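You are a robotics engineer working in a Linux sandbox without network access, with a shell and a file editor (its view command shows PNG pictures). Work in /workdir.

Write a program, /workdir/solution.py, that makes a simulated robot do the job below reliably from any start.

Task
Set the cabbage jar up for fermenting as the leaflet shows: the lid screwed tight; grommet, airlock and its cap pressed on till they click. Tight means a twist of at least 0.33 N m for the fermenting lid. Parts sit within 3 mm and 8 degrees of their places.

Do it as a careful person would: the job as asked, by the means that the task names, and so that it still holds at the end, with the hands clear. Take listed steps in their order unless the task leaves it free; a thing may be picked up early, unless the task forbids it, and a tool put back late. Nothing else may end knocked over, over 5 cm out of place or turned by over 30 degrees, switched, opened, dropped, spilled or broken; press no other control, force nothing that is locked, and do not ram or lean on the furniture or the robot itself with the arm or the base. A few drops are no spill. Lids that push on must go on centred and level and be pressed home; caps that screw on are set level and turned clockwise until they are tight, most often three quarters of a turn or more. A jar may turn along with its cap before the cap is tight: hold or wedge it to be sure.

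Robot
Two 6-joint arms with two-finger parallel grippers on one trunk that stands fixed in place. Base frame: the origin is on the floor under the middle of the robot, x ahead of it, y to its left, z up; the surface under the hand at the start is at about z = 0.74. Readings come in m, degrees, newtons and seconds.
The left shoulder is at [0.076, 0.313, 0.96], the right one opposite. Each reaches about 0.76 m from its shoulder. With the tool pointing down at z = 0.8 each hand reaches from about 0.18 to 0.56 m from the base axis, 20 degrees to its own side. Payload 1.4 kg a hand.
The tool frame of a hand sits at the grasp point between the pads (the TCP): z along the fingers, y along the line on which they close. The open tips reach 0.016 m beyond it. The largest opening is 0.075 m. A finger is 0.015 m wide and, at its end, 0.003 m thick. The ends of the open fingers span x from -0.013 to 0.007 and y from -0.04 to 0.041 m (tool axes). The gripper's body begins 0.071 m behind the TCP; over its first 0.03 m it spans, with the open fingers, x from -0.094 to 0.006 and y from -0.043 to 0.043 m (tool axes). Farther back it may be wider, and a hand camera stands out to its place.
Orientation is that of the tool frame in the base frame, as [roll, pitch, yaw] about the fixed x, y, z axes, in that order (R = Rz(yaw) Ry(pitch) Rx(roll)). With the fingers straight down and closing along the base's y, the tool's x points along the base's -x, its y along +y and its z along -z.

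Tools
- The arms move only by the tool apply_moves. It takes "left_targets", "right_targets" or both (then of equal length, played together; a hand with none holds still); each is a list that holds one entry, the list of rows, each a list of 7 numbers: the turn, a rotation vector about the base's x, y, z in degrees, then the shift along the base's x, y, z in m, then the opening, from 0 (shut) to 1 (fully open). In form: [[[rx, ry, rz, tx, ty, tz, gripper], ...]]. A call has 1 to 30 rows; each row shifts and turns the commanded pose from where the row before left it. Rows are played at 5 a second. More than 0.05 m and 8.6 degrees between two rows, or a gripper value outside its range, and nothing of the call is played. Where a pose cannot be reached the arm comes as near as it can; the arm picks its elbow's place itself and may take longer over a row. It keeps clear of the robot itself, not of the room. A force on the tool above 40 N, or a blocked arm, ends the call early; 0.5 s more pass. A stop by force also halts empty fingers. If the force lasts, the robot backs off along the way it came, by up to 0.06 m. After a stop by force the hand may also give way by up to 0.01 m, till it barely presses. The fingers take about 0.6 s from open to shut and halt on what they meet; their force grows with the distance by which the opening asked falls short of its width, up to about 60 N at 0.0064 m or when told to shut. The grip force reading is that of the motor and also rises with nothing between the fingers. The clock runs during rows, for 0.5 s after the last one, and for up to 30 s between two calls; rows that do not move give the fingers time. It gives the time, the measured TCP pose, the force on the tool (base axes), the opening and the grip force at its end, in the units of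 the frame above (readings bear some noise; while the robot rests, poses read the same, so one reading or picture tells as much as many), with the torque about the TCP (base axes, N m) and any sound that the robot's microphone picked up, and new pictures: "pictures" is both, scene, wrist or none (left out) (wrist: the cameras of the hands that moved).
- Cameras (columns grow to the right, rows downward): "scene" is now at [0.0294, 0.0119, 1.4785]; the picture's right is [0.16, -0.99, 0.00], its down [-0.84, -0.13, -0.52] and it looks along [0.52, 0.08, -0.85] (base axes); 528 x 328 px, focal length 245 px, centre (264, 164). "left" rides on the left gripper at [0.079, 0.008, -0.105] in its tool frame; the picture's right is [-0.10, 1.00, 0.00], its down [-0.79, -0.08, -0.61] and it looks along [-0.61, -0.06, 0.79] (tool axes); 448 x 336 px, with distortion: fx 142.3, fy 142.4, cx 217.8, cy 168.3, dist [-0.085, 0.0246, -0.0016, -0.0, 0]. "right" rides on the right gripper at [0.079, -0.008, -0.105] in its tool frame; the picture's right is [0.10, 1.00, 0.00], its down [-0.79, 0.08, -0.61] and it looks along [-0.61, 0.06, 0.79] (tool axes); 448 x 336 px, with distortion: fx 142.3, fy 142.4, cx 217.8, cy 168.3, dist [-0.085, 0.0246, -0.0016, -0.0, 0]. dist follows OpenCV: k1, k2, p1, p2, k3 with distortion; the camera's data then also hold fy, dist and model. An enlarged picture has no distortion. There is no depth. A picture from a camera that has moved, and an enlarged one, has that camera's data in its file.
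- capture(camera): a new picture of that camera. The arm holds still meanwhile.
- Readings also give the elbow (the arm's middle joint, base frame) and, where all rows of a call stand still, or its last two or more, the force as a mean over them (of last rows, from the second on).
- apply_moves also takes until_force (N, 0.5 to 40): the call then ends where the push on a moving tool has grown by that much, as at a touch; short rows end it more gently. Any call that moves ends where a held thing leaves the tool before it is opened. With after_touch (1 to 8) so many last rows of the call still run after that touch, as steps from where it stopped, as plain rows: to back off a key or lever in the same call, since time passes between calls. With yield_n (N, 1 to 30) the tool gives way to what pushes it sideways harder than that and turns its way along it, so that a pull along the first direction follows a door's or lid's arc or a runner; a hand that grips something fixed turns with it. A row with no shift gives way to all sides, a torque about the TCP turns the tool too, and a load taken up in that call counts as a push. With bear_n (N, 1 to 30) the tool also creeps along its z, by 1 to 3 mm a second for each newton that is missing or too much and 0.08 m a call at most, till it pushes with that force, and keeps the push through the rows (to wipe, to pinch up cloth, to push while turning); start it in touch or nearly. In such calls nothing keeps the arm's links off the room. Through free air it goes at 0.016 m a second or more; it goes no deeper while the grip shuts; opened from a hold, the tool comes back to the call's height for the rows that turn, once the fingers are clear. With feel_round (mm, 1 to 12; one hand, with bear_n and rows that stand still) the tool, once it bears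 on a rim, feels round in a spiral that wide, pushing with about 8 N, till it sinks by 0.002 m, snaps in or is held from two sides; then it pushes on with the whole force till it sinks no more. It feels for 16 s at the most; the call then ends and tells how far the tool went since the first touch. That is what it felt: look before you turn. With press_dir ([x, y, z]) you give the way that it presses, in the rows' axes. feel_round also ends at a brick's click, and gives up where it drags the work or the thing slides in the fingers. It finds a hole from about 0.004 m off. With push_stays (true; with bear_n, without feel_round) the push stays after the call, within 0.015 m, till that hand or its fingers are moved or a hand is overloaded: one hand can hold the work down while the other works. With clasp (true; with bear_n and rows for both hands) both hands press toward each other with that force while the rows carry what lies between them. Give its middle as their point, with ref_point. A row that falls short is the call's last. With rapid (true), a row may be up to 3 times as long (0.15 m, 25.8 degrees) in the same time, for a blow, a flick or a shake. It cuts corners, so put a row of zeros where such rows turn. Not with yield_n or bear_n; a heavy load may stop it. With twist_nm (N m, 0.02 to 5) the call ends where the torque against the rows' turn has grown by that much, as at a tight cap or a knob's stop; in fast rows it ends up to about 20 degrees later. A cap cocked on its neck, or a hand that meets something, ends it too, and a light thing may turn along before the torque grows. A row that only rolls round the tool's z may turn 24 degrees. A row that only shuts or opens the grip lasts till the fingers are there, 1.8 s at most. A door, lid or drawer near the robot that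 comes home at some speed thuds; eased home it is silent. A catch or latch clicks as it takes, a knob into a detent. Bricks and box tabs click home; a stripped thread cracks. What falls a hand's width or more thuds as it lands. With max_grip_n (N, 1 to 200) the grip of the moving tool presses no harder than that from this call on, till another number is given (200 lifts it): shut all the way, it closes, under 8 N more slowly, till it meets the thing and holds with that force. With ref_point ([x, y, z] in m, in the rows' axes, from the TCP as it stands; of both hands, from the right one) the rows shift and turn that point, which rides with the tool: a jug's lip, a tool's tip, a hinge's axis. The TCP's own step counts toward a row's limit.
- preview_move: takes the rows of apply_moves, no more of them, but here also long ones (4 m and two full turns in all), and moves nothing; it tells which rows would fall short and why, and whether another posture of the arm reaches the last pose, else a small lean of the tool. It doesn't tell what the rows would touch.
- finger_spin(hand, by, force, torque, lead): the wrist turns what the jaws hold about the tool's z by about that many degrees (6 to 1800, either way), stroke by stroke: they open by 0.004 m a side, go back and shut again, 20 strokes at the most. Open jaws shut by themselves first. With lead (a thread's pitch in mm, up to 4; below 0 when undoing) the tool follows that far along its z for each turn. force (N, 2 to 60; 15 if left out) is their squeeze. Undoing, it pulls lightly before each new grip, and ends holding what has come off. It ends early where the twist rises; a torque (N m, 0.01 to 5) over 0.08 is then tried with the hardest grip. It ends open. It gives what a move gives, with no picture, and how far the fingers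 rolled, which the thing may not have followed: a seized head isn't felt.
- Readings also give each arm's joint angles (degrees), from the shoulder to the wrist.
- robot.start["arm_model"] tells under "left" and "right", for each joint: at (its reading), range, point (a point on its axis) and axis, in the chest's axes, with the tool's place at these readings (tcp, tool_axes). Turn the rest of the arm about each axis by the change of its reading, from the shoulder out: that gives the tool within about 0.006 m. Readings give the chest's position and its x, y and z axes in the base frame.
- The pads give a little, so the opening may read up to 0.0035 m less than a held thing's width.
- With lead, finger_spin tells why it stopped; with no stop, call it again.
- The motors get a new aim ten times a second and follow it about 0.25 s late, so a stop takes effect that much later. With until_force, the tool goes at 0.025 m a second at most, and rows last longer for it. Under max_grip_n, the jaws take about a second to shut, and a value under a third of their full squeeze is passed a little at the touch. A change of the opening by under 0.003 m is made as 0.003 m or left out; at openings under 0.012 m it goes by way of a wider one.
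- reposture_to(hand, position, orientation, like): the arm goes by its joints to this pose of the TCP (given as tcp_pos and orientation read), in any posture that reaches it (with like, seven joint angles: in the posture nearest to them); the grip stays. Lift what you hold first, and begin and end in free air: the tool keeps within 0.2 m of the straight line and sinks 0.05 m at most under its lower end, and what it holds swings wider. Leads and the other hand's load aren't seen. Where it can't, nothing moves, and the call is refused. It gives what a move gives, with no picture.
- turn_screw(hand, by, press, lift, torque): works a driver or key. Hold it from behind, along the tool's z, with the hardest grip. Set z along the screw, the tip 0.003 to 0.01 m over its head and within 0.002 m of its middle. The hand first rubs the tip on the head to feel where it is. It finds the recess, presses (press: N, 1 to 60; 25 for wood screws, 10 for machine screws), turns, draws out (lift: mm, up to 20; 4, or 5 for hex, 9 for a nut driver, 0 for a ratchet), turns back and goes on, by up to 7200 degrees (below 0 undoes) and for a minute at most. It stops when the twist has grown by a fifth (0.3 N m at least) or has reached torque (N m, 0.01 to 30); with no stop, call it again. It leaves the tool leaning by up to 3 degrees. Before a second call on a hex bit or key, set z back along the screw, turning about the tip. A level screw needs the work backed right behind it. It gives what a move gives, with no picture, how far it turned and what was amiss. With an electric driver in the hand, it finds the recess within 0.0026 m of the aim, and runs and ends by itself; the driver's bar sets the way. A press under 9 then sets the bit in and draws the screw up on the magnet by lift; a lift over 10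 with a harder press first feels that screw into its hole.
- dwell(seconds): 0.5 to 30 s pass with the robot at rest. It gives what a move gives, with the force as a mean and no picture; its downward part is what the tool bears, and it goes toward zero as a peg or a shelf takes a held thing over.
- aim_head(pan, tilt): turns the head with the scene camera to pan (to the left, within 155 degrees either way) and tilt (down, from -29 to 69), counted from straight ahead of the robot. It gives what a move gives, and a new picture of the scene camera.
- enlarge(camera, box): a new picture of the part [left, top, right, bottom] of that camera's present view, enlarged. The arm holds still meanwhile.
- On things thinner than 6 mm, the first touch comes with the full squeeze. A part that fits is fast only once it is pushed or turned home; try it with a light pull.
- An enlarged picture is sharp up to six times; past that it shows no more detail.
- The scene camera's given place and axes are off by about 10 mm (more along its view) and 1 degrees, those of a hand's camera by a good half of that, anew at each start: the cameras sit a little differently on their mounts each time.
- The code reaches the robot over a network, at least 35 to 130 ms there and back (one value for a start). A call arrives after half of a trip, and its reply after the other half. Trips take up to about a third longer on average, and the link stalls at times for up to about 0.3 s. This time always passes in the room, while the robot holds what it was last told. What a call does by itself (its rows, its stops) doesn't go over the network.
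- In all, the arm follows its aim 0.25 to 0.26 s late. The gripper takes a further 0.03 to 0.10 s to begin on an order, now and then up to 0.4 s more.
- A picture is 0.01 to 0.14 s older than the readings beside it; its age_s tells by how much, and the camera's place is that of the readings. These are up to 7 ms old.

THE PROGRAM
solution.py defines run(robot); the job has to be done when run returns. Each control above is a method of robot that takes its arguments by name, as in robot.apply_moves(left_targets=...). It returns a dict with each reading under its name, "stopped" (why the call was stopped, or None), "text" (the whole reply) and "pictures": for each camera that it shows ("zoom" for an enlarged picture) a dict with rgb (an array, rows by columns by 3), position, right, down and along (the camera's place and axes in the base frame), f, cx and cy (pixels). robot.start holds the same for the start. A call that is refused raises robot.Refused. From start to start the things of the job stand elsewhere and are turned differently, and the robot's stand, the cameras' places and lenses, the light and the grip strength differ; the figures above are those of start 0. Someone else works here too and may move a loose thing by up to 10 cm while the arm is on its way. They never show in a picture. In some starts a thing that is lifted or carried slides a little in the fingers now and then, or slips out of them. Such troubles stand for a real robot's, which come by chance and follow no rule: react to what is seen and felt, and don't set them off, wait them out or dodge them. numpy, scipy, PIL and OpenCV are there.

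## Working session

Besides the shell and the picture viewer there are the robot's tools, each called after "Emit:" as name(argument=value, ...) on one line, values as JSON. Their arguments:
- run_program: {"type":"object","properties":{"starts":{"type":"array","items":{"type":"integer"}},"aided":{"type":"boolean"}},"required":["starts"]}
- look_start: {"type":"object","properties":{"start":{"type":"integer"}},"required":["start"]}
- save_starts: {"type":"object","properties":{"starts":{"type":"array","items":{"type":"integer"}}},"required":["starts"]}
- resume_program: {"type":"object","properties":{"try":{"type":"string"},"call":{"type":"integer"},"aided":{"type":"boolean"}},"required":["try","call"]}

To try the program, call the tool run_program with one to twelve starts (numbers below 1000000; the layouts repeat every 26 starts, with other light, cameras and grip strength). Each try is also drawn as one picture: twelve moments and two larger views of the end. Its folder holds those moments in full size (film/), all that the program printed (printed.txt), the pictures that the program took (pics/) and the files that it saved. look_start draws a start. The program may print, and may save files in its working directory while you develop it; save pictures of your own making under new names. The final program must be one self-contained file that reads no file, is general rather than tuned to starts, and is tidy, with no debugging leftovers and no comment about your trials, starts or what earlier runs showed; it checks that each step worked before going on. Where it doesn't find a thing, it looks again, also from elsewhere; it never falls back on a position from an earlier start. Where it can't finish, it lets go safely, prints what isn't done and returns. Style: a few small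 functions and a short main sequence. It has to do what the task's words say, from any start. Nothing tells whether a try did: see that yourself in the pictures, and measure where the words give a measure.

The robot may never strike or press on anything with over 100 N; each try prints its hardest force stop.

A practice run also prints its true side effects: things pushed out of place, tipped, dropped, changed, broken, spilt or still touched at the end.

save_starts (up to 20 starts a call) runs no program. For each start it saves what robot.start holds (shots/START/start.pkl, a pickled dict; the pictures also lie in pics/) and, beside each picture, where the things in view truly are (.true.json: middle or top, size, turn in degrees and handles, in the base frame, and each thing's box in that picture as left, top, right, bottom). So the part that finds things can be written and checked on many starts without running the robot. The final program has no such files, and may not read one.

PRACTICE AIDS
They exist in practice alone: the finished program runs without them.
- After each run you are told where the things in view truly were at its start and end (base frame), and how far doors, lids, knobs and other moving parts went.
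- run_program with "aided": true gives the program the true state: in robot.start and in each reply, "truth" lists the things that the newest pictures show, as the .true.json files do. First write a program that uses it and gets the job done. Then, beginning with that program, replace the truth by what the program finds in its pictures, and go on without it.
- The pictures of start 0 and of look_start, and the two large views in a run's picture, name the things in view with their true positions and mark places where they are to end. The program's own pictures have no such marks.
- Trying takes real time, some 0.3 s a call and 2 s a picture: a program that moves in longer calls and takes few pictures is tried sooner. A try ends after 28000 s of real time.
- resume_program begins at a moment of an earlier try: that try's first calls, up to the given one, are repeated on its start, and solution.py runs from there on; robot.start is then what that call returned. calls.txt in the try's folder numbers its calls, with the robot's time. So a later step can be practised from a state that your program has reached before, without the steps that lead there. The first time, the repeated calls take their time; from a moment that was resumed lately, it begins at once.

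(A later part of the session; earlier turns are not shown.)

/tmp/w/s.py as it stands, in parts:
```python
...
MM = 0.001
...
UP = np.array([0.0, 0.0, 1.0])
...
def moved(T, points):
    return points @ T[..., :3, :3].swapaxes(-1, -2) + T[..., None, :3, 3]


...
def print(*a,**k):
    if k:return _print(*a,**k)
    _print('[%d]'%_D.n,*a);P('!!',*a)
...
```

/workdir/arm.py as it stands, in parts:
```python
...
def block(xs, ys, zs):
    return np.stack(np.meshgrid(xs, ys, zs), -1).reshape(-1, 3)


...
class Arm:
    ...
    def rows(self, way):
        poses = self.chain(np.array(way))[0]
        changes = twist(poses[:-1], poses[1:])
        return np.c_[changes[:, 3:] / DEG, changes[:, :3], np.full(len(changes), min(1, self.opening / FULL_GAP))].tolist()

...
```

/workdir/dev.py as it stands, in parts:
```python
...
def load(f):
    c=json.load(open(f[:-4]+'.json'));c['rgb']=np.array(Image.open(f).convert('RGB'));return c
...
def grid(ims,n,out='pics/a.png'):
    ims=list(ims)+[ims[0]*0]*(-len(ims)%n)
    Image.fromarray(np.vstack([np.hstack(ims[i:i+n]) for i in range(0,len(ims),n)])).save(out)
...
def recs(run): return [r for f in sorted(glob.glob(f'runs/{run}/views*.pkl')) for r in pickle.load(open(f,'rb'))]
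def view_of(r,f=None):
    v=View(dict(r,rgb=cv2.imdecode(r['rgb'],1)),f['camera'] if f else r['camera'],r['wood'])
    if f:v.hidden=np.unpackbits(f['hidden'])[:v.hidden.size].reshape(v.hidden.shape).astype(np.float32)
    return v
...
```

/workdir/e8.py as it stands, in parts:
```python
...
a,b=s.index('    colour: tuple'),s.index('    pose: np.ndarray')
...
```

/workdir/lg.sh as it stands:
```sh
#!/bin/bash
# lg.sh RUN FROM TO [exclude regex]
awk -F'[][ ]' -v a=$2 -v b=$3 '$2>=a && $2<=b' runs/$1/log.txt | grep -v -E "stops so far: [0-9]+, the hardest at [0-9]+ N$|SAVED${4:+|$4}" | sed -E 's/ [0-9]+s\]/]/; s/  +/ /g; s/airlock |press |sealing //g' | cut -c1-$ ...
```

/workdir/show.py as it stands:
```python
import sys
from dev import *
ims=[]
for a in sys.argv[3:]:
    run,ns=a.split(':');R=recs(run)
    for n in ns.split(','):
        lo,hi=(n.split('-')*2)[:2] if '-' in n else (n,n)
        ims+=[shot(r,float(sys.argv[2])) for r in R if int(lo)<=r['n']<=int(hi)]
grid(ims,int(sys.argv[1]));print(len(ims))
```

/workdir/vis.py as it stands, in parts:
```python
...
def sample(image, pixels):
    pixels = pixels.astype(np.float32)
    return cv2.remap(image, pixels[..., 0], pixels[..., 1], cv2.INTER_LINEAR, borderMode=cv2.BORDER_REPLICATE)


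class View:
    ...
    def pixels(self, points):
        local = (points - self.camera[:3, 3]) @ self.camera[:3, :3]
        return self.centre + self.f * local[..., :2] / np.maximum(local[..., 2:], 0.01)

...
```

View /workdir/pics/a.png

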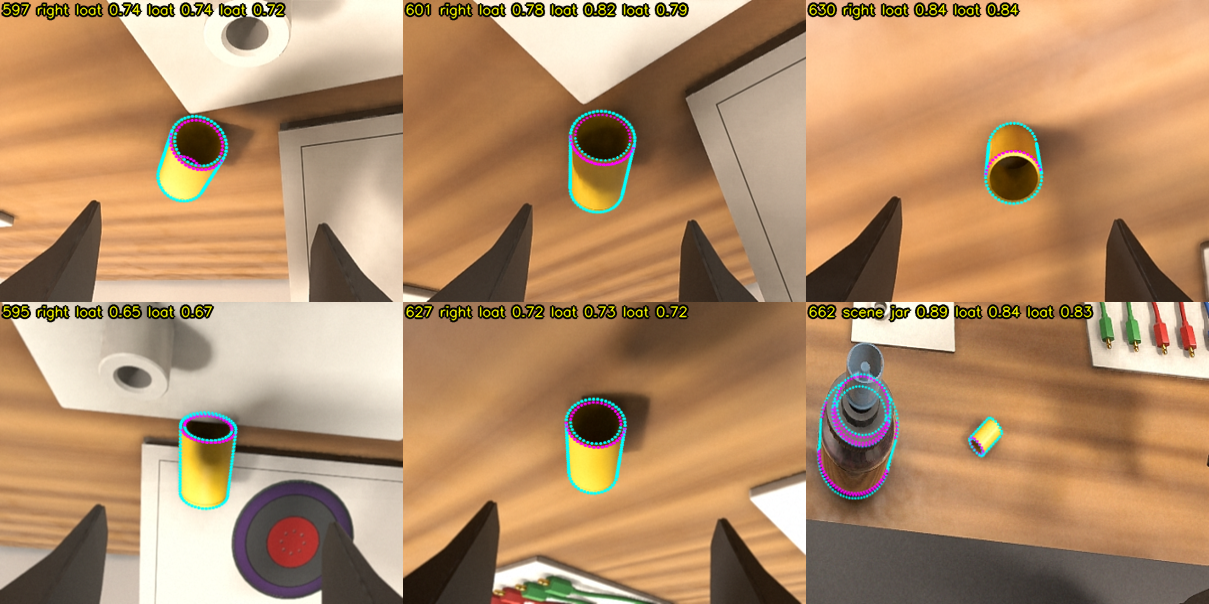

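```bash
cd /workdir; cat dev.py; cat > t43.py <<'E'
from dev import *
import glob,os
out=[]
for d in sorted(glob.glob('runs/0[2-4]*_start*')):
    if not glob.glob(d+'/views*.pkl'):continue
    try:R=recs(d[5:])
    except Exception as e:print(d,e);continue
    for r in R:
        f=[f for f in r['fits'] if f['name']=='airlock float']
        if f and r['side']!='scene':
            t=r['truth'].get('airlock float')
            out.append(dict(run=d[5:],n=r['n'],r=r,t=t))
pickle.dump(out,open('/tmp/floats.pkl','wb'))
print(len(out));print(out[-1]['t'])
import collections
print(collections.Counter((o['r'].get('held'),None if not o['t'] else int(round(o['t']['tilt']/45))*45) for o in out))
E
python t43.py
```

```text
from vis import *
import dataclasses,json,pickle,glob
from PIL import Image
np.set_printoptions(precision=2,suppress=True,linewidth=200)
NAMES=dict(zip(['cabbage jar','press disc','stoneware weight','sealing ring','fermenting lid','rubber grommet','airlock body','airlock float','airlock cap'],THINGS))
def load(f):
    c=json.load(open(f[:-4]+'.json'));c['rgb']=np.array(Image.open(f).convert('RGB'));return c
def draw(view,items,k=2):
    im=cv2.resize(view.rgb,None,fx=k,fy=k,interpolation=cv2.INTER_CUBIC)
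    for shape,T in items:
        try:e=Edges(view,dataclasses.replace(WEIGHT,shape=shape),T,2)
        except OutOfSight:continue
        for u,w in zip(e.pixels,e.weight): cv2.circle(im,tuple(np.round(((u+.5)*k-.5)*16).astype(int)),6*k,(0,255,255) if w==1 else (255,0,255),-1,cv2.LINE_AA,4)
    return im
def crop(v,sh,T,size=200,k=3,text=''):
    im=draw(v,[(sh,T)],k);mid=moved(T,sh.middle[None])[0];u=np.clip((v.pixels(mid)*k).astype(int),0,v.size*k)
    h=min(599,int(np.hypot(sh.radius,sh.height/2)*v.scale(mid)*1.2*k))
    im=cv2.resize(np.pad(im,((600,600),(600,600),(0,0)))[u[1]+600-h:u[1]+600+h,u[0]+600-h:u[0]+600+h],(size,size),interpolation=cv2.INTER_AREA)
    cv2.putText(im,text,(2,12),0,0.4,(255,255,0),1,cv2.LINE_AA);return im
def grid(ims,n,out='pics/a.png'):
    ims=list(ims)+[ims[0]*0]*(-len(ims)%n)
    Image.fromarray(np.vstack([np.hstack(ims[i:i+n]) for i in range(0,len(ims),n)])).save(out)
BY={t.name:t for t in THINGS};TN={t.name:n for n,t in NAMES.items()}
def recs(run): return [r for f in sorted(glob.glob(f'runs/{run}/views*.pkl')) for r in pickle.load(open(f,'rb'))]
def view_of(r,f=None):
    v=View(dict(r,rgb=cv2.imdecode(r['rgb'],1)),f['camera'] if f else r['camera'],r['wood'])
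    if f:v.hidden=np.unpackbits(f['hidden'])[:v.hidden.size].reshape(v.hidden.shape).astype(np.float32)
    return v
def shot(r,k=1.5,like=None):
    v=view_of(r);im=cv2.resize(v.rgb if like is None else (v.likeness(like.colour)[...,None]*[255,255,255]).astype(np.uint8),None,fx=k,fy=k,interpolation=cv2.INTER_CUBIC);txt='%d %s '%(r['n'],r['side'])
    for f in r['fits']:
        if f['pose'] is None:continue
        v=view_of(r,f);txt+='%s %.2f '%(f['name'][-4:],f['q'])
        try:e=Edges(v,BY[f['name']],f['pose'],2)
        except OutOfSight:continue
        for u,w in zip(e.pixels,e.weight): cv2.circle(im,tuple(np.round(((u+.5)*k-.5)*16).astype(int)),11,(0,255,255) if w==1 else (255,0,255),-1,cv2.LINE_AA,4)
    im=cv2.resize(im,(int(448*k),int(336*k)),interpolation=cv2.INTER_AREA)
    for c,t in(((0,0,0),3),((255,255,0),1)):cv2.putText(im,txt,(2,14),0,0.45,c,t,cv2.LINE_AA)
    return im
544
{'name': 'airlock float', 'centre': [0.277, -0.001, 0.959], 'size': [0.024, 0.024, 0.036], 'yaw': 97.0, 'tilt': 0, 'foot_top_z': [0.941, 0.977]}
Counter({(None, 0): 245, (None, 90): 113, ('airlock float', 0): 112, ('airlock float', 90): 31, ('airlock float', 180): 22, (None, 180): 17, (None, 45): 3, ('airlock float', 45): 1})
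```

```bash
cd /workdir; cat > t44.py <<'E'
from dev import *
from arm import block
O=pickle.load(open('/tmp/floats.pkl','rb'));rows=[]
ang=np.linspace(0,2*np.pi,24,endpoint=False)
for o in O:
    r=o['r'];f=max([f for f in r['fits'] if f['name']=='airlock float'],key=lambda f:f['q'])
    if f['q']<0.5 or not o['t']:continue
    v=view_of(r,f);T=f['pose'];eye=(inv(T)@v.camera)[:3,3]
    h=0.036*(eye[2]>0.018);c=abs(eye[2]-h)/norm(eye-UP*h)*(not 0<eye[2]<0.036)
    def ring(rad):
        p=v.pixels(moved(T,np.c_[rad*MM*np.cos(ang),rad*MM*np.sin(ang),0*ang+h]))[None]
        return sample(v.colours[...,2],p)[0]
    inner=np.array([ring(x) for x in(2,4,6,8)]);rim=np.max([ring(x) for x in(10,10.7,11.3)],0)
    g=np.linspace(-15,15,48)*MM;p=v.pixels(moved(T,block(g,g,h))).reshape(48,48,2)
    rows.append(dict(run=o['run'],n=o['n'],tilt=o['t']['tilt'],held=r.get('held'),c=c,std=inner.std(),diff=np.median(rim)-np.percentile(inner,30),mean=inner.mean(),im=sample(v.rgb,p),onjar=T[2,3]>0.85))
pickle.dump(rows,open('/tmp/frows.pkl','wb'))
for name,sel in(('up free',lambda r:r['tilt']<20 and not r['held'] and not r['onjar']),('up jar',lambda r:r['tilt']<20 and not r['held'] and r['onjar']),('up held',lambda r:r['tilt']<20 and r['held']),('down',lambda r:r['tilt']>160)):
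    for k in('c','std','diff','mean'):print(name,k,np.percentile([r[k] for r in rows if sel(r)],[0,5,50,95,100]))
L=sorted([r for r in rows if 20<r['tilt']<160 and not r['held'] and r['c']>0.15],key=lambda r:r['diff'])
ims=[]
for r in L:
    im=np.pad(cv2.resize(r['im'],(64,64)),((0,24),(0,2),(0,0)));cv2.putText(im,'%.2f'%r['diff'],(2,74),0,0.35,(255,255,0),1,cv2.LINE_AA);cv2.putText(im,'c%.1f %.1f'%(r['c'],r['mean']),(2,85),0,0.33,(255,255,255),1,cv2.LINE_AA);ims.append(im)
grid(ims,16)
E
python t44.py
```

```text
up free c [0.44 0.54 0.74 1.   1.  ]
up free std [0.01 0.01 0.04 0.18 0.23]
up free diff [0.01 0.03 0.11 0.24 0.49]
up free mean [-0.63 -0.42 -0.08  0.18  0.25]
up jar c [0.66 0.7  0.78 0.83 0.86]
up jar std [0.02 0.03 0.06 0.14 0.21]
up jar diff [0.02 0.06 0.2  0.42 0.58]
up jar mean [-0.6  -0.45 -0.06  0.19  0.36]
up held c [0.   0.41 0.61 0.64 0.67]
up held std [0.02 0.04 0.09 0.27 0.36]
up held diff [-0.07 -0.01  0.1   0.23  0.39]
up held mean [-1.23 -1.07 -0.62 -0.27 -0.16]
down c [0.37 0.41 0.63 0.89 0.92]
down std [0.04 0.05 0.14 0.28 0.47]
down diff [-0.09  0.4   0.77  1.65  1.76]
down mean [-1.96 -1.91 -1.29 -0.87 -0.8 ]
```

View /workdir/pics/a.png

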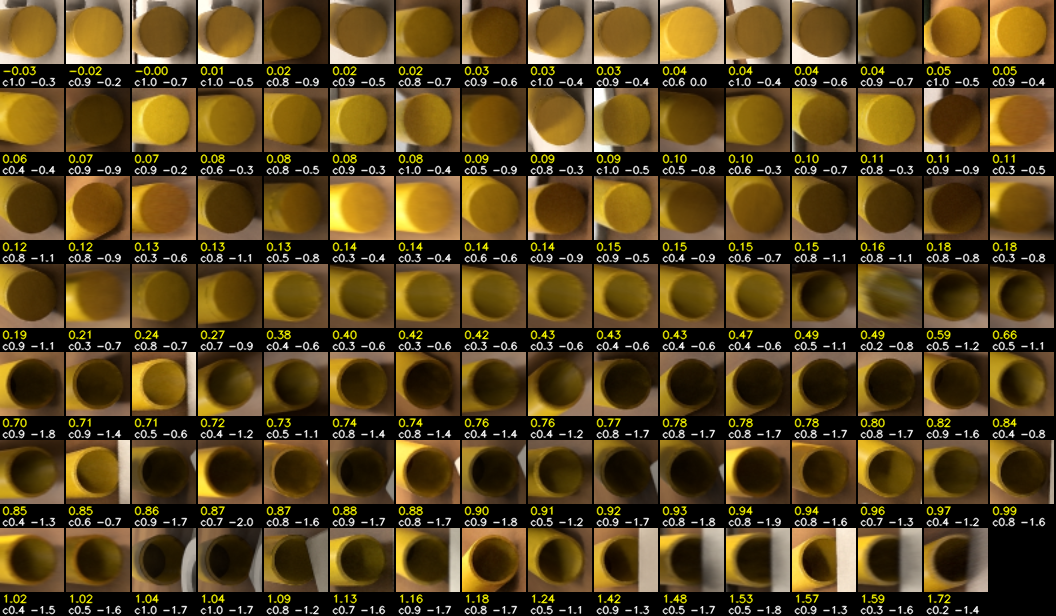

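```bash
cd /workdir; cat > t45.py <<'E'
import pickle,numpy as np
R=pickle.load(open('/tmp/frows.pkl','rb'));np.set_printoptions(precision=2,suppress=True,linewidth=200)
for r in R:r['hollow']=r['tilt']>160 or (20<r['tilt']<160 and r['diff']>0.33)
for cmin in(0.3,0.6):
  for k in(0,0.25,0.5):
    for name,sel in(('lying',lambda r:20<r['tilt']<160),('standing',lambda r:not 20<r['tilt']<160 and not r['onjar']),('jar',lambda r:not 20<r['tilt']<160 and r['onjar'])):
        S=[r for r in R if not r['held'] and r['c']>cmin and sel(r)]
        a=np.sort([r['diff']-k*r['mean'] for r in S if not r['hollow']]);b=np.sort([r['diff']-k*r['mean'] for r in S if r['hollow']])
        print(cmin,k,name,len(a),a[-4:],'|',len(b),b[:4])
E
python t45.py; W=170 ./lg.sh 041_start48 190 300 | head -70
```

```text
0.3 0 lying 49 [0.18 0.19 0.24 0.27] | 57 [0.38 0.4  0.42 0.42]
0.3 0 standing 108 [0.3  0.35 0.44 0.49] | 12 [0.72 0.82 0.89 0.97]
0.3 0 jar 135 [0.49 0.52 0.52 0.58] | 5 [0.62 0.67 0.77 0.86]
0.3 0.25 lying 49 [0.42 0.44 0.46 0.49] | 57 [0.53 0.54 0.56 0.56]
0.3 0.25 standing 108 [0.36 0.4  0.51 0.6 ] | 12 [0.98 1.1  1.12 1.22]
0.3 0.25 jar 135 [0.59 0.62 0.63 0.69] | 5 [0.84 0.93 1.   1.1 ]
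0.3 0.5 lying 49 [0.69 0.7  0.71 0.74] | 57 [0.67 0.69 0.7  0.71]
0.3 0.5 standing 108 [0.48 0.55 0.58 0.7 ] | 12 [1.23 1.36 1.38 1.46]
0.3 0.5 jar 135 [0.7  0.71 0.74 0.8 ] | 5 [1.05 1.18 1.23 1.35]
0.6 0 lying 40 [0.18 0.19 0.24 0.27] | 30 [0.7  0.71 0.74 0.74]
0.6 0 standing 97 [0.3  0.35 0.44 0.49] | 11 [0.72 0.82 0.89 0.97]
0.6 0 jar 135 [0.49 0.52 0.52 0.58] | 5 [0.62 0.67 0.77 0.86]
0.6 0.25 lying 40 [0.42 0.44 0.46 0.49] | 30 [1.07 1.1  1.1  1.14]
0.6 0.25 standing 97 [0.36 0.4  0.51 0.6 ] | 11 [0.98 1.1  1.12 1.22]
0.6 0.25 jar 135 [0.59 0.62 0.63 0.69] | 5 [0.84 0.93 1.   1.1 ]
0.6 0.5 lying 40 [0.69 0.7  0.71 0.74] | 30 [1.43 1.46 1.46 1.59]
0.6 0.5 standing 97 [0.48 0.55 0.58 0.7 ] | 11 [1.23 1.36 1.38 1.46]
0.6 0.5 jar 135 [0.7  0.71 0.74 0.8 ] | 5 [1.05 1.18 1.23 1.35]
[192] see left weight q 0.72 step 1.5 err [ 2.6 -2.3 -0.2] tilt 12.0/13
[193] route weight left tilt 40 grip 28 5 q [ 24.1 67.8 50.2 28.0 93.9 -15.7] spare None 3.0s
[196] see left weight q 0.61 step 1.3 err [ 3.9 -1.9 -0.6] tilt 11.7/13
[198] see left weight q 0.52 step 0.2 err [ 4.3 -1.8 -0.7] tilt 11.7/13
[202] grasp left weight gap 25.5
[204] sight weight q 0.46 0.47 moved [-1.6 2.6 1.4] 0.4 deg tilt 11.7
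[207] see left jar q 0.78 step 2.7 err [1.3 3.7 0.0] tilt 0.0/0
[207] sight weight q 0.44 0.44 0.78 moved [-0.4 -0.3 0.3] 1.3 deg tilt 2.4 off [ 3.2 -0.3 181.6] TRUE rel [-1.0 3.0] foot 184 tilt 2
[211] see left jar q 0.76 step 1.3 err [2.4 3.0 0.0] tilt 0.0/0
[211] sight weight q 0.48 0.48 0.76 moved [ 0.1 0.1 -0.1] 0.2 deg tilt 1.8 off [ 1.5 -2.5 150.3] TRUE rel [-3.0 0.0] foot 152 tilt 2
[214] see left jar q 0.78 step 0.6 err [2.8 2.6 0.0] tilt 0.0/0
[214] sight weight q 0.47 0.43 0.78 moved [ 0.1 0.0 -0.2] 0.1 deg tilt 1.4 off [ 0.6 -0.8 145.0] TRUE rel [-3.0 2.0] foot 146 tilt 1
[218] push 0 f [-1.6, 1.5, 3.7] t [-0.01, -0.02, 0.01] z 174.6 q5 2 gap 25.5
[219] CAUGHT weight (0, 0) [ 2.7 -4.0 138.2] TRUE rel [-1.0 -2.0] foot 140 tilt 1
[221] see left jar q 0.76 step 0.3 err [3.1 2.6 0.0] tilt 0.0/0
[221] sight weight q 0.44 0.45 0.76 moved [-0.3 -0.1 0.4] 0.1 deg tilt 2.4 off [ 2.3 -2.2 151.0] TRUE rel [-2.0 0.0] foot 152 tilt 2
[223] see left jar q 0.78 step 0.2 err [3.1 2.4 0.0] tilt 0.0/0
[223] sight weight q 0.47 0.44 0.78 moved [ 0.3 0.1 -0.4] 0.3 deg tilt 1.1 off [ 0.0 -0.8 144.5] TRUE rel [-3.0 1.0] foot 146 tilt 1
[226] push 0 f [-2.2, 2.4, 5.2] t [0.0, -0.02, 0.04] z 174.8 q5 3 gap 25.5
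[227] CAUGHT weight (0, 0) [ 2.7 -4.2 138.5] TRUE rel [ 0.0 -2.0] foot 140 tilt 1
[229] see left jar q 0.78 step 0.1 err [3.1 2.4 0.0] tilt 0.0/0
[229] sight weight q 0.45 0.36 0.78 moved [-0.2 -0.1 0.1] 0.2 deg tilt 2.9 off [ 1.7 -3.7 152.8] TRUE rel [-1.0 -1.0] foot 154 tilt 2
[233] see left jar q 0.79 step 0.1 err [3.2 2.4 0.0] tilt 0.0/0
[233] sight weight q 0.47 0.41 0.79 moved [ 0.2 0.0 -0.2] 0.2 deg tilt 1.0 off [ 0.3 0.6 143.7] TRUE rel [-3.0 2.0] foot 145 tilt 1
[237] push 0 f [-0.4, 2.7, 4.0] t [0.01, 0.02, 0.01] z 175.1 q5 3 gap 25.5
[238] CAUGHT weight (-2, 0) [ 2.1 -3.6 138.9] TRUE rel [-1.0 -1.0] foot 141 tilt 3
[240] see left jar q 0.77 step 0.1 err [3.3 2.3 0.0] tilt 0.0/0
[240] sight weight q 0.44 0.42 0.77 moved [ 1.1 0.2 -0.9] 3.4 deg tilt 0.8 off [ 1.5 -2.4 151.8] TRUE rel [-1.0 -1.0] foot 153 tilt 2
[244] see left jar q 0.80 step 0.1 err [3.4 2.4 0.0] tilt 0.0/0
[244] sight weight q 0.40 0.42 0.80 moved [1.7 0.1 1.5] 5.5 deg tilt 4.5 off [ 2.1 -2.6 141.9] TRUE rel [-1.0 -1.0] foot 145 tilt 1
[254] push 0 f [-0.5, 2.3, 3.4] t [0.01, -0.01, 0.04] z 172.7 q5 4 gap 25.5
[255] CAUGHT weight (2, 0) [ 2.7 -4.1 135.3] TRUE rel [-1.0 -1.0] foot 140 tilt 5
[257] see left jar q 0.74 step 0.2 err [3.5 2.2 0.0] tilt 0.0/0
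[257] sight weight q 0.37 0.43 0.74 moved [ 2.4 -1.1 -3.1] 6.4 deg tilt 5.0 off [ -1.8 -0.3 152.9] TRUE rel [-3.0 2.0] foot 156 tilt 7
[262] see left jar q 0.76 step 0.2 err [3.6 2.1 0.0] tilt 0.0/0
[262] sight weight q 0.47 0.46 0.76 moved [-0.4 1.0 0.4] 2.2 deg tilt 3.0 off [ 0.6 -2.5 144.8] TRUE rel [-3.0 0.0] foot 148 tilt 12
[266] push 0 f [-1.4, 2.5, 2.2] t [0.0, -0.01, -0.02] z 170.5 q5 4 gap 25.5
[267] MOVED cabbage jar [0.259, -0.011, 0.811] [0.263, -0.02, 0.816]
[269] !! weight: the arm does not get where it is sent
[270] MOVED cabbage jar [0.264, -0.018, 0.816] [0.259, -0.01, 0.811]
[271] sight weight q 0.53 0.52 moved [-1.2 -0.4 1.0] 0.3 deg tilt 6.9
[272] barred left [ 53.1 26.3 137.9 24.0 142.5 93.3]
[275] push 0 f [-3.0, 1.0, 6.2] t [0.14, 0.04, -0.01] z 37.4 q5 -102 gap 25.5
[276] push 3 f [-1.8, 0.9, 9.9] t [0.22, 0.07, -0.01] z 36.0 q5 -102 gap 25.5
[292] see left weight q 0.71 step 0.9 err [ 2.4 -1.2 2.1] tilt 0.9/0
[293] route weight left tilt 8 grip 28 5 q [ 25.0 18.9 133.1 22.6 88.3 -7.1] spare None 3.5s
[296] see left weight q 0.69 step 0.3 err [ 2.3 -0.9 1.9] tilt 0.8/0
[298] see left weight q 0.58 step 0.6 err [ 2.6 -0.6 1.6] tilt 0.5/0
```

```bash
cd /workdir; grep "##" runs/041_start48/log.txt | cut -c1-200; W=170 ./lg.sh 041_start48 299 380 'see ' | head -24; python show.py 3 0.9 041_start48:192,204,214,262,292,300-330 
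```

```text
[15 22s] ## jar disc [ 27.0 139.0] foot 8 tilt 0 weight [161.0  85.0] foot 6 tilt 13 jar [0.47, -0.014, 0.811]
[64 128s] ## press disc disc [238.0 136.0] foot 8 tilt 0 weight [372.0  82.0] foot 6 tilt 13 jar [0.259, -0.011, 0.811]
[177 294s] ## weight disc [ 1.0 -1.0] foot 100 tilt 0 weight [372.0  82.0] foot 6 tilt 13 jar [0.259, -0.011, 0.811]
[301] grasp left weight gap 25.3
[303] sight weight q 0.52 0.45 moved [-0.6 3.0 0.7] 0.2 deg tilt 0.6
[306] sight weight q 0.54 0.54 0.83 moved [ 0.2 0.1 -0.4] 0.3 deg tilt 0.5 off [ -1.2 -0.6 170.6] TRUE rel [-1.0 -1.0] foot 168 tilt 1
[308] sight weight q 0.52 0.52 0.82 moved [-0.1 0.0 0.2] 0.3 deg tilt 1.5 off [ 1.5 -3.6 148.2] TRUE rel [ 1.0 -4.0] foot 147 tilt 2
[312] sight weight q 0.50 0.50 0.84 moved [ 0.1 0.0 -0.1] 0.2 deg tilt 1.1 off [ 0.9 -1.7 143.7] TRUE rel [ 0.0 -2.0] foot 143 tilt 1
[313] push 0 f [-0.5, 1.5, 5.6] t [-0.04, -0.1, 0.01] z 180.9 q5 -6 gap 25.3
[314] CAUGHT weight (0, 0) [ 1.7 -2.4 140.4] TRUE rel [ 1.0 -3.0] foot 140 tilt 1
[317] sight weight q 0.56 0.42 0.82 moved [ 0.0 0.1 -0.0] 0.2 deg tilt 2.6 off [ 1.4 -3.1 151.7] TRUE rel [ 0.0 -3.0] foot 151 tilt 3
[320] sight weight q 0.51 0.52 0.83 moved [-0.0 -0.1 -0.0] 0.3 deg tilt 1.3 off [ 1.0 -2.0 143.8] TRUE rel [ 0.0 -2.0] foot 143 tilt 2
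[321] push 0 f [-1.7, 0.7, 5.7] t [-0.03, -0.1, 0.0] z 180.8 q5 -6 gap 25.3
[322] CAUGHT weight (0, 0) [ 1.3 -2.2 140.3] TRUE rel [ 1.0 -2.0] foot 140 tilt 1
[324] sight weight q 0.53 0.41 0.84 moved [-0.0 0.0 -0.0] 0.1 deg tilt 2.2 off [ 1.6 -2.2 149.9] TRUE rel [ 1.0 -2.0] foot 149 tilt 2
[328] sight weight q 0.51 0.41 0.84 moved [-0.0 -0.0 0.1] 0.1 deg tilt 1.3 off [ 0.6 -0.6 145.2] TRUE rel [ 0.0 -1.0] foot 145 tilt 2
[330] push 0 f [-1.9, 2.6, 6.3] t [-0.1, -0.06, -0.06] z 180.2 q5 -6 gap 25.3
[331] CAUGHT weight (-2, 0) [ -0.7 1.4 139.6] TRUE rel [-1.0 1.0] foot 140 tilt 1
[334] sight weight q 0.54 0.54 0.82 moved [-0.3 0.0 0.0] 0.6 deg tilt 3.0 off [ 2.8 -3.4 151.9] TRUE rel [ 1.0 -3.0] foot 151 tilt 3
[337] sight weight q 0.53 0.53 0.84 moved [0.0 0.0 0.0] 0.2 deg tilt 1.3 off [ 1.8 -3.2 145.1] TRUE rel [ 1.0 -3.0] foot 144 tilt 2
[338] push 0 f [-1.3, 1.3, 6.6] t [-0.07, -0.08, 0.01] z 179.4 q5 -6 gap 25.3
[339] CAUGHT weight (2, 0) [ 1.2 -1.4 138.8] TRUE rel [ 1.0 -3.0] foot 140 tilt 7
[341] sight weight q 0.50 0.40 0.84 moved [-3.1 0.3 0.3] 5.9 deg tilt 8.5 off [ 4.2 -6.9 151.6] TRUE rel [ 3.0 -5.0] foot 151 tilt 9
[345] sight weight q 0.45 0.43 0.83 moved [ 0.2 -0.2 -0.3] 0.3 deg tilt 1.3 off [ -1.3 -2.1 144.1] TRUE rel [-1.0 -2.0] foot 144 tilt 2
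[353] push 0 f [-0.6, 1.5, 5.9] t [-0.09, -0.09, 0.0] z 180.3 q5 -4 gap 25.3
[354] CAUGHT weight (0, -2) [ -0.9 -1.4 139.7] TRUE rel [-1.0 -2.0] foot 140 tilt 2
[356] sight weight q 0.48 0.40 0.83 moved [-0.2 0.0 0.0] 0.3 deg tilt 2.8 off [ 0.9 -2.2 153.4] TRUE rel [ 0.0 -2.0] foot 152 tilt 3
13
```

View /workdir/pics/a.png

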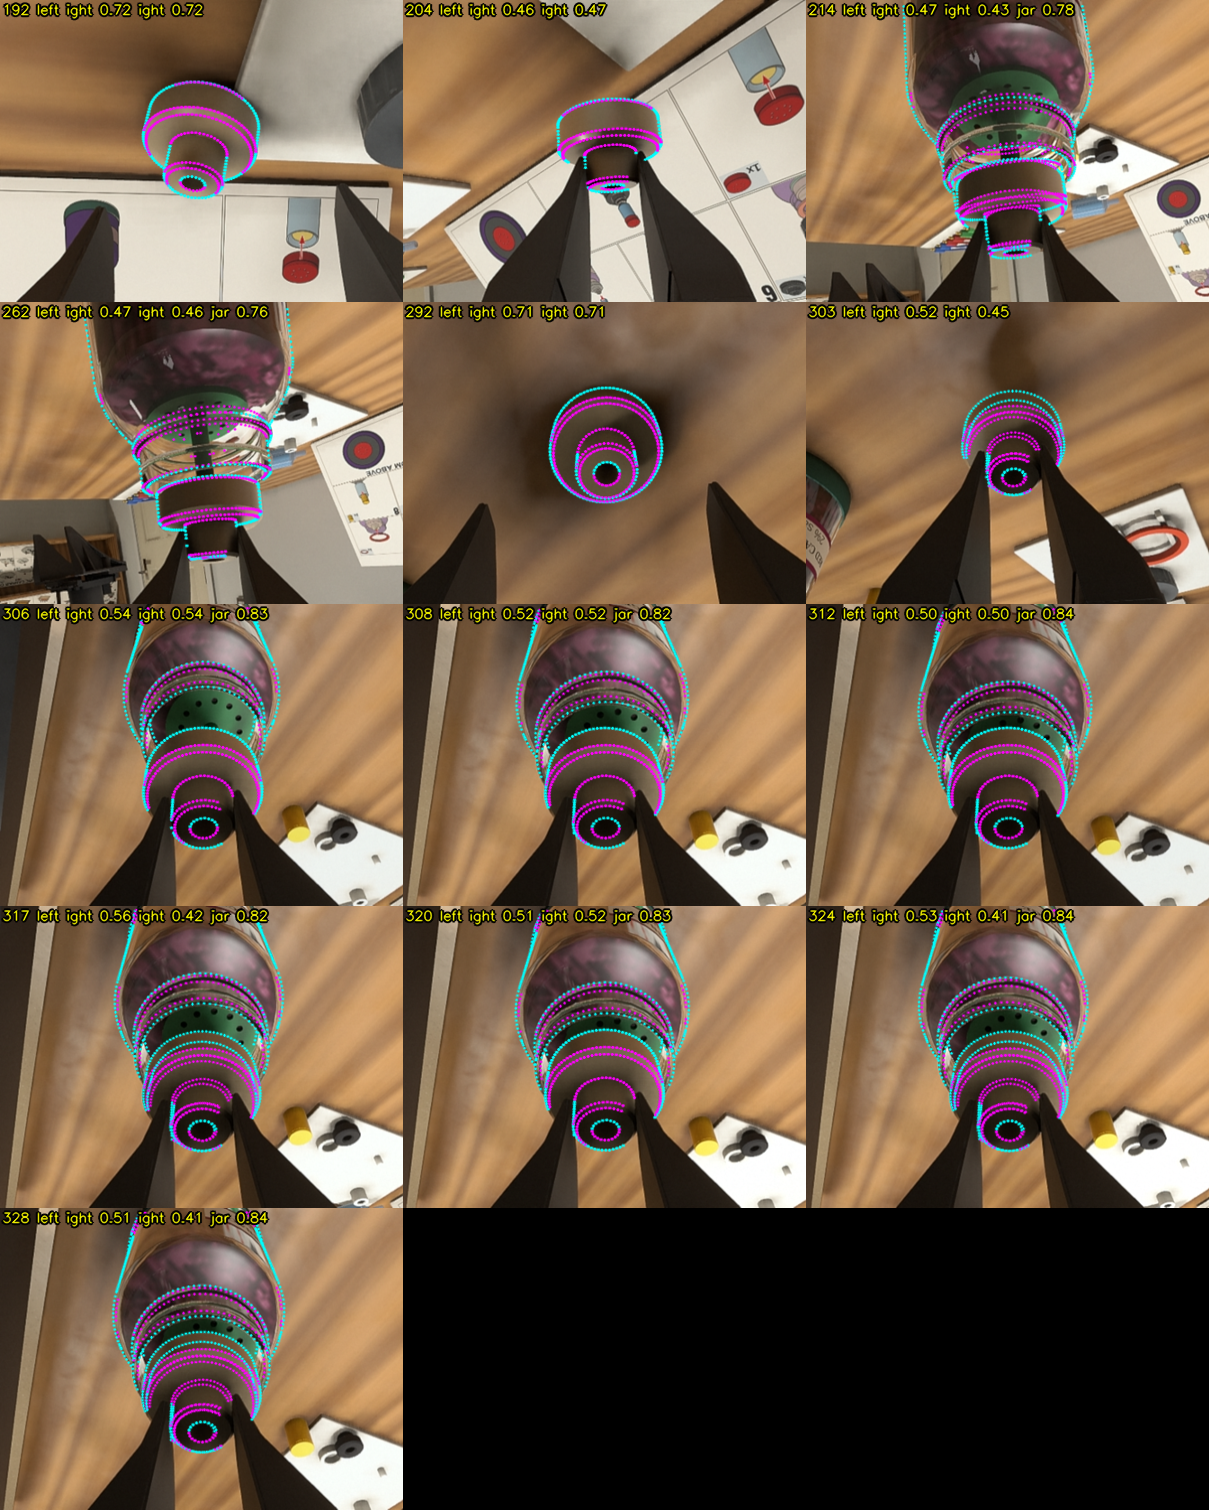

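```bash
cd /workdir; for s in 43 66 44 37 42 45 51 50 31; do echo "== $s"; grep -E "CAUGHT|!!" runs/041_start$s/log.txt | sed -E 's/ [0-9]+s\]/]/; s/  +/ /g; s/airlock |press |sealing //g; s/TRUE rel//; s/CAUGHT//' | awk -v s=$s '{ if (NR<=18 && s!=50 && s!=31 || NR<=3) print substr($0,1,110)}'; done
```

```text
== 43
[42] !! jar: stopped in row 12 (left hand): the held thing left the tool; the commanded pose is now the measur
[261] !! ring: the arm does not get where it is sent
[302]  ring (0, 0) [ 0.4 -1.0 140.6]  [-1.0 -1.0] foot 142 tilt 0
[344]  ring (0, 0) [ 0.5 -1.5 142.8]  [0.0 0.0] foot 143 tilt 1
[352]  ring (0, 0) [ 1.2 -1.1 143.2]  [ 1.0 -1.0] foot 143 tilt 1
[360]  ring (-2, 0) [ 0.1 0.5 143.0]  [0.0 1.0] foot 143 tilt 1
[367]  ring (2, 0) [ 1.6 -3.5 143.3]  [ 1.0 -3.0] foot 143 tilt 1
[379]  ring (0, -2) [ -1.5 -2.6 143.4]  [-1.0 -2.0] foot 143 tilt 1
[389]  ring (0, 2) [ 1.4 -1.2 143.0]  [ 1.0 -1.0] foot 143 tilt 1
[389] !! ring: the ring catches on its way in
[439]  ring (0, 0) [ -0.0 -1.2 142.8]  [ 0.0 -1.0] foot 142 tilt 1
[452]  ring (0, 0) [ -0.6 -2.2 143.4]  [-1.0 -3.0] foot 143 tilt 1
[465]  ring (-2, 0) [ 0.4 -0.4 142.9]  [ 0.0 -1.0] foot 142 tilt 1
[479]  ring (2, 0) [ -1.5 -3.5 143.4]  [-1.0 -3.0] foot 143 tilt 1
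[488]  ring (0, -2) [ -2.4 -1.4 143.3]  [-2.0 -1.0] foot 143 tilt 1
[500]  ring (0, 2) [ 1.4 -2.4 142.3]  [ 2.0 -2.0] foot 142 tilt 0
[500] !! ring: the ring catches on its way in
[892] !! float: no hand can get there
== 66
[316]  lid (0, 0) [ 2.5 -4.1 145.0]  [-1.0 -4.0] foot 144 tilt 2
[331]  lid (0, 0) [ 2.1 -4.0 144.5]  [-2.0 -5.0] foot 144 tilt 2
[347]  lid (-2, 0) [ -1.1 -1.1 143.3]  [-4.0 -1.0] foot 143 tilt 3
[360]  lid (2, 0) [ 1.7 -5.1 145.3]  [-1.0 -6.0] foot 145 tilt 2
[367]  lid (0, -2) [ -0.0 -3.4 144.7]  [-2.0 -4.0] foot 144 tilt 2
[384]  lid (0, 2) [ 2.9 -1.9 143.2]  [ 0.0 -2.0] foot 143 tilt 2
[384] !! lid: the lid catches on its way in
[431]  lid (0, 0) [ -1.1 -1.9 144.9]  [-2.0 -2.0] foot 144 tilt 1
[442]  lid (0, 0) [ -0.3 -2.3 144.7]  [-2.0 -2.0] foot 144 tilt 2
[451]  lid (-2, 0) [ -0.9 -0.3 143.6]  [-3.0 0.0] foot 143 tilt 2
[460]  lid (2, 0) [ -0.9 -3.6 144.1]  [-1.0 -3.0] foot 144 tilt 2
[473]  lid (0, -2) [ -2.7 -1.7 144.2]  [-4.0 -1.0] foot 144 tilt 2
[483]  lid (0, 2) [ 0.2 -3.3 143.8]  [-1.0 -3.0] foot 144 tilt 2
[483] !! lid: the lid catches on its way in
[536]  lid (0, 0) [ 2.9 -1.3 145.1]  [ 3.0 -2.0] foot 145 tilt 1
[544]  lid (0, 0) [ 1.2 -1.0 142.1]  [ 1.0 -2.0] foot 142 tilt 2
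[722] !! body: a pose is out of reach
[777] !! body: the body does not go in
== 44
[272]  lid (0, 0) [ 0.8 -1.3 141.5]  [-2.0 -1.0] foot 142 tilt 0
[283]  lid (0, 0) [ 0.7 -1.9 141.1]  [-1.0 -1.0] foot 142 tilt 0
[294]  lid (-2, 0) [ -1.9 1.0 141.1]  [-3.0 2.0] foot 142 tilt 4
[304]  lid (2, 0) [ 2.1 -4.1 143.4]  [ 1.0 -3.0] foot 144 tilt 0
[313]  lid (0, -2) [ -0.4 -2.0 141.4]  [-1.0 -1.0] foot 142 tilt 0
[327]  lid (0, 2) [ 3.4 -0.2 143.9]  [2.0 1.0] foot 145 tilt 0
[327] !! lid: the lid catches on its way in
[614] !! float: the float is not where it was
[635] !! float: the float is not where it was
[654] !! float: the float is not where it was
[748]  cap (0, 0) [-0.6 -0.1 82.0]  [-1.0 1.0] foot 239 tilt 1
[783] !! real 1733 s, 206 views, settle 1.8
== 37
[99]  disc (0, 0) [ 1.6 -3.4 142.9]  [ 0.0 -5.0] foot 142 tilt 1
[510] !! float: the arm does not get where it is sent
[664] !! real 1437 s, 171 views, settle 1.4
== 42
[810] !! real 1749 s, 181 views, settle 1.5
== 45
[357] !! grommet: the grommet is not where it was
[650] !! real 1702 s, 174 views, settle 1.4
== 51
[110]  disc (0, 0) [ 1.3 0.1 141.0]  [ 1.0 -1.0] foot 140 tilt 5
[737] !! real 1673 s, 181 views, settle 2.1
== 50
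[243]  ring (0, 0) [ -0.1 -1.2 141.3]  [ 0.0 -1.0] foot 141 tilt 0
[429] !! grommet: stopped in row 4 (left hand): the held thing left the tool; the commanded pose is now the me
[717] !! float: the arm does not get where it is sent
== 31
[263]  ring (0, 0) [ 0.9 -1.3 142.1]  [ 0.0 -3.0] foot 141 tilt 2
[332]  lid (0, 0) [ 2.9 -5.8 142.5]  [ 2.0 -5.0] foot 142 tilt 5
[342]  lid (0, 0) [ 1.2 -4.8 141.7]  [ 0.0 -4.0] foot 142 tilt 5
```

```bash
cd /workdir; W=170 ./lg.sh 041_start43 240 262 'see '; grep -E "^26[01] " runs/041_start43/lags.txt | cut -c1-200; echo; W=170 ./lg.sh 041_start44 608 680 'see scene'| head -24; echo;  W=170 ./lg.sh 041_start37 495 525 | head; tail -n +1 runs/041_start37/calls.txt | sed -n 508,511p | cut -c1-250; echo; W=170 ./lg.sh 041_start43 875 915 'see '; echo; W=170 ./lg.sh 041_start66 700 790 'see '
```

```text
[245] route ring left tilt 8 grip 6 4.5 q [ 3.3 41.3 97.2 33.2 92.7 -6.0] spare None 3.9s
[261] grasp left ring gap 20.8
[261] !! ring: the arm does not get where it is sent

[610] see right float q 0.84 step 20.4 err [ 6.5 -3.6 2.7] tilt 26.8/0
[611] route float right tilt 16 grip 31 4 q [ 26.9 39.2 106.4 -1.5 104.0 -13.0] spare None 3.5s
[614] see right float q 0.86 step 26.8 err [-12.4 -4.5 0.8] tilt 0.4/0
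[614] grasp right float gap 54.9
[614] !! float: the float is not where it was
[629] see right float q 0.80 step 19.1 err [ 2.3 -5.6 2.8] tilt 26.5/0
[630] route float left tilt 16 grip 31 4 q [ 48.9 65.2 54.8 21.0 99.9 -23.9] spare None 2.6s
[635] see left float q 0.86 step 12.7 err [-1.4 -5.5 0.3] tilt 1.3/0
[635] grasp left float gap 54.6
[635] !! float: the float is not where it was
[650] see right float q 0.82 step 18.2 err [ 4.7 -5.2 3.1] tilt 27.6/0
[651] route float right tilt 16 grip 31 4 q [ 26.6 39.2 104.3 6.5 94.2 -56.0] spare None 2.8s
[654] see right float q 0.85 step 26.9 err [-13.9 -6.3 0.6] tilt 1.2/0
[654] grasp right float gap 54.9
[654] !! float: the float is not where it was
[669] see right float q 0.69 step 0.8 err [-9.1 -5.0 0.4] tilt 0.6/0
[670] route float right tilt 16 grip 31 4 q [20.8 48.6 78.4 38.1 97.3 33.8] spare None 32.2s
[673] see right float q 0.81 step 1.5 err [-9.1 -3.7 0.3] tilt 0.2/0
[675] see right float q 0.81 step 6.0 err [-11.8 -8.5 0.4] tilt 1.5/0
[679] grasp right float gap 23.7

[500] see right float q 0.83 step 0.7 err [-3.7 -9.4 -0.5] tilt 1.9/0
[501] route float right tilt 16 grip 31 4 q [15.1 67.9 41.5 50.0 91.4 16.6] spare None 3.6s
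[504] see right float q 0.82 step 5.4 err [-0.5 -5.2 0.6] tilt 1.6/0
[506] see right float q 0.81 step 0.9 err [-0.1 -4.5 0.7] tilt 1.8/0
[508] grasp right float gap 24.1
[510] !! float: the arm does not get where it is sent
[513] sight float q 0.76 0.76 moved [-0.2 0.5 -1.4] 2.4 deg tilt 1.5
[516] push 0 f [-0.3, 0.0, 3.7] t [0.0, 0.03, 0.0] z 35.8 q5 6 gap 24.1
[517] MOVED float [0.302, -0.177, 0.76] [0.312, -0.171, 0.761]
[517] push 2 f [-0.9, -1.2, 0.6] t [-0.02, 0.09, 0.0] z 37.3 q5 6 gap 24.1
508 829.1 s apply_moves
509 831.4 s apply_moves
510 832.2 s reposture_to
511 834.0 s apply_moves

[875] route float left tilt -60 grip 31 4 q [ 30.4 68.7 50.2 33.2 73.4 -62.8] spare [0.2 0.2 1.0] 29.0s
[883] MOVED float [0.577, -0.024, 0.752] [0.586, -0.024, 0.752]
[888] MOVED float [0.587, -0.024, 0.752] [0.576, -0.023, 0.752]
[888] grasp left float gap 23.1
[890] sight float q 0.70 0.66 moved [-2.8 2.1 -0.5] 1.4 deg tilt 90.0
[891] barred left [ 62.3 39.8 130.5 26.7 138.1 -68.1]
[892] barred left [ 64.2 33.9 147.1 -0.5 141.0 -85.8]
[892] !! float: no hand can get there
[894] sight float q 0.75 0.75 moved [-0.4 -0.1 0.4] 0.4 deg tilt 90.3
[897] push 0 f [0.2, -0.4, 3.1] t [0.02, 0.03, -0.03] z 19.6 q5 -77 gap 22.9
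[898] push 2 f [-1.1, -0.8, 3.8] t [0.06, -0.04, 0.02] z 19.8 q5 -77 gap 22.9

[700] push 20 f [-0.6, 1.4, 10.6] t [0.03, -0.07, 0.03] z 188.3 q5 -2 gap 15.0
[701] >> apply_moves heard: snap
[701] push 29 f [0.3, -0.2, 20.5] t [0.06, -0.1, 0.02] z 186.2 q5 -2 gap 15.0
[702] ## body disc [ 0.0 -1.0] foot 100 tilt 0 weight [ 1.0 -1.0] foot 104 tilt 0 jar [0.276, -0.001, 0.811]
[717] route body left tilt -45 grip 55 9 q [ 35.9 69.2 48.8 27.6 52.5 -47.6] spare None 3.6s
[722] grasp left body gap 55.0
[722] !! body: a pose is out of reach
[738] route body left tilt -45 grip 55 9 q [ 39.5 66.8 58.9 10.5 58.5 -54.2] spare None 13.6s
[754] grasp left body gap 34.9
[756] sight body q 0.92 0.80 moved [-1.4 -0.7 -1.0] 0.7 deg tilt 88.0
[760] sight body q 0.90 0.91 0.34 moved [ 2.4 -0.7 2.0] 2.3 deg tilt 2.3 off [-6.0 -1.4 45.2] TRUE rel [10.0 10.0] foot 194 tilt 1
[761] SEEK lid [ 4.7 -19.6 0.4] err [-29.4 -4.9 -0.2] tilt 0.0/0
[764] sight body q 0.89 0.86 0.86 moved [-0.1 0.3 0.0] 0.2 deg tilt 1.7 off [ 2.0 -3.8 53.3] TRUE rel [0.0 2.0] foot 204 tilt 3
[766] sight body q 0.86 0.87 0.67 moved [-1.8 0.5 -1.7] 1.8 deg tilt 5.3 off [-0.7 -1.1 23.4] TRUE rel [-5.0 5.0] foot 184 tilt 5
[771] sight body q 0.87 0.95 0.95 moved [ 2.5 -0.8 2.6] 2.6 deg tilt 4.0 off [ 0.3 -2.0 26.1] TRUE rel [1.0 6.0] foot 186 tilt 4
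[775] push 0 f [-0.8, 2.8, 4.7] t [0.12, -0.15, -0.01] z 229.6 q5 74 gap 34.9
[776] sight body q 0.90 0.96 moved [ 0.2 -0.4 0.5] 0.4 deg tilt 1.7
[777] push 0 f [-0.2, 2.8, 5.5] t [0.12, -0.07, 0.0] z 229.5 q5 74 gap 34.8
[777] !! body: the body does not go in
[779] sight body q 0.93 0.83 moved [ 0.5 -1.1 1.3] 0.9 deg tilt 2.7
[780] barred left [ 52.2 25.9 135.3 26.9 138.5 97.6]
[784] push 0 f [-0.6, 0.1, 1.8] t [-0.02, 0.08, 0.0] z 21.2 q5 -91 gap 34.8
[785] push 2 f [0.0, 1.1, 1.5] t [-0.04, 0.02, -0.05] z 16.6 q5 -91 gap 34.8
```

```bash
cd /workdir; W=170 ./lg.sh 041_start43 243 262; awk '$1>=251 && $1<=260' runs/041_start43/lags.txt | cut -d' ' -f1,10-27; awk '$1>=506 && $1<=512' runs/041_start37/lags.txt | cut -d' ' -f1,4-27;  python show.py 3 0.9 041_start44:610,614,629 041_start43:248-252 041_start66:766
```

```text
[244] see left ring q 0.90 step 2.2 err [-0.4 -7.5 -4.5] tilt 0.1/0
[245] route ring left tilt 8 grip 6 4.5 q [ 3.3 41.3 97.2 33.2 92.7 -6.0] spare None 3.9s
[248] see left ring q 0.88 step 0.7 err [-1.0 -7.2 -4.5] tilt 0.1/0
[250] see left ring q 0.89 step 0.2 err [-1.0 -7.1 -4.6] tilt 0.2/0
[261] grasp left ring gap 20.8
[261] !! ring: the arm does not get where it is sent
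251 -0.24 2.76 0.64 -3.22 -0.18 -0.26 -0.27 2.01 0.33 -2.60 -0.12 -0.28 -0.50 2.04 0.95 -2.38 -1.05 -1.09
252 0.00 0.66 0.34 -0.56 -0.14 0.00 0.03 -0.02 0.10 -0.18 -0.21 -0.03 -0.13 2.49 1.09 -2.58 -0.96 -0.15
253 0.00 0.64 0.31 -0.48 0.13 0.00 -0.04 0.06 -0.01 -0.02 0.28 0.04 -0.06 2.87 1.34 -2.92 0.91 -0.22
254 0.00 0.59 0.29 -0.42 -0.22 0.00 0.06 0.08 -0.00 -0.10 -0.29 0.03 -0.16 3.21 1.54 -3.10 -0.99 -0.21
255 0.00 0.54 0.27 -0.31 0.21 0.00 0.03 -0.00 0.03 0.03 0.32 -0.04 -0.13 3.61 1.69 -3.35 0.86 -0.14
256 0.00 0.53 0.26 -0.36 0.00 0.00 0.04 0.02 0.00 -0.05 -0.12 0.03 -0.14 3.96 1.88 -3.56 0.05 -0.21
257 0.00 0.51 0.27 -0.32 0.00 -0.63 -0.03 0.05 0.01 -0.07 -0.07 -0.41 -0.07 4.27 2.06 -3.71 0.00 -1.31
258 0.00 0.48 0.25 -0.24 0.00 -0.25 -0.05 -0.00 0.03 -0.05 -0.13 -0.32 -0.04 4.61 2.20 -3.83 0.06 -1.18
259 0.00 0.48 0.23 -0.21 0.09 0.34 -0.01 0.02 -0.00 -0.01 0.12 0.19 -0.08 4.87 2.36 -3.98 0.87 0.85
507 15.34 70.47 32.01 56.95 91.44 17.11 0.21 -0.07 4.08 -3.94 0.06 -0.24 0.18 0.25 3.52 -3.42 -0.05 -0.18 0.51 -1.83 1.67 -1.83 0.05 -0.86
512 15.80 70.69 29.23 61.04 91.38 16.74 0.00 0.58 -3.20 2.62 0.00 0.00 0.06 0.41 -2.32 1.65 -0.05 -0.04 -0.10 1.78 -1.81 1.68 0.00 0.13
6
```

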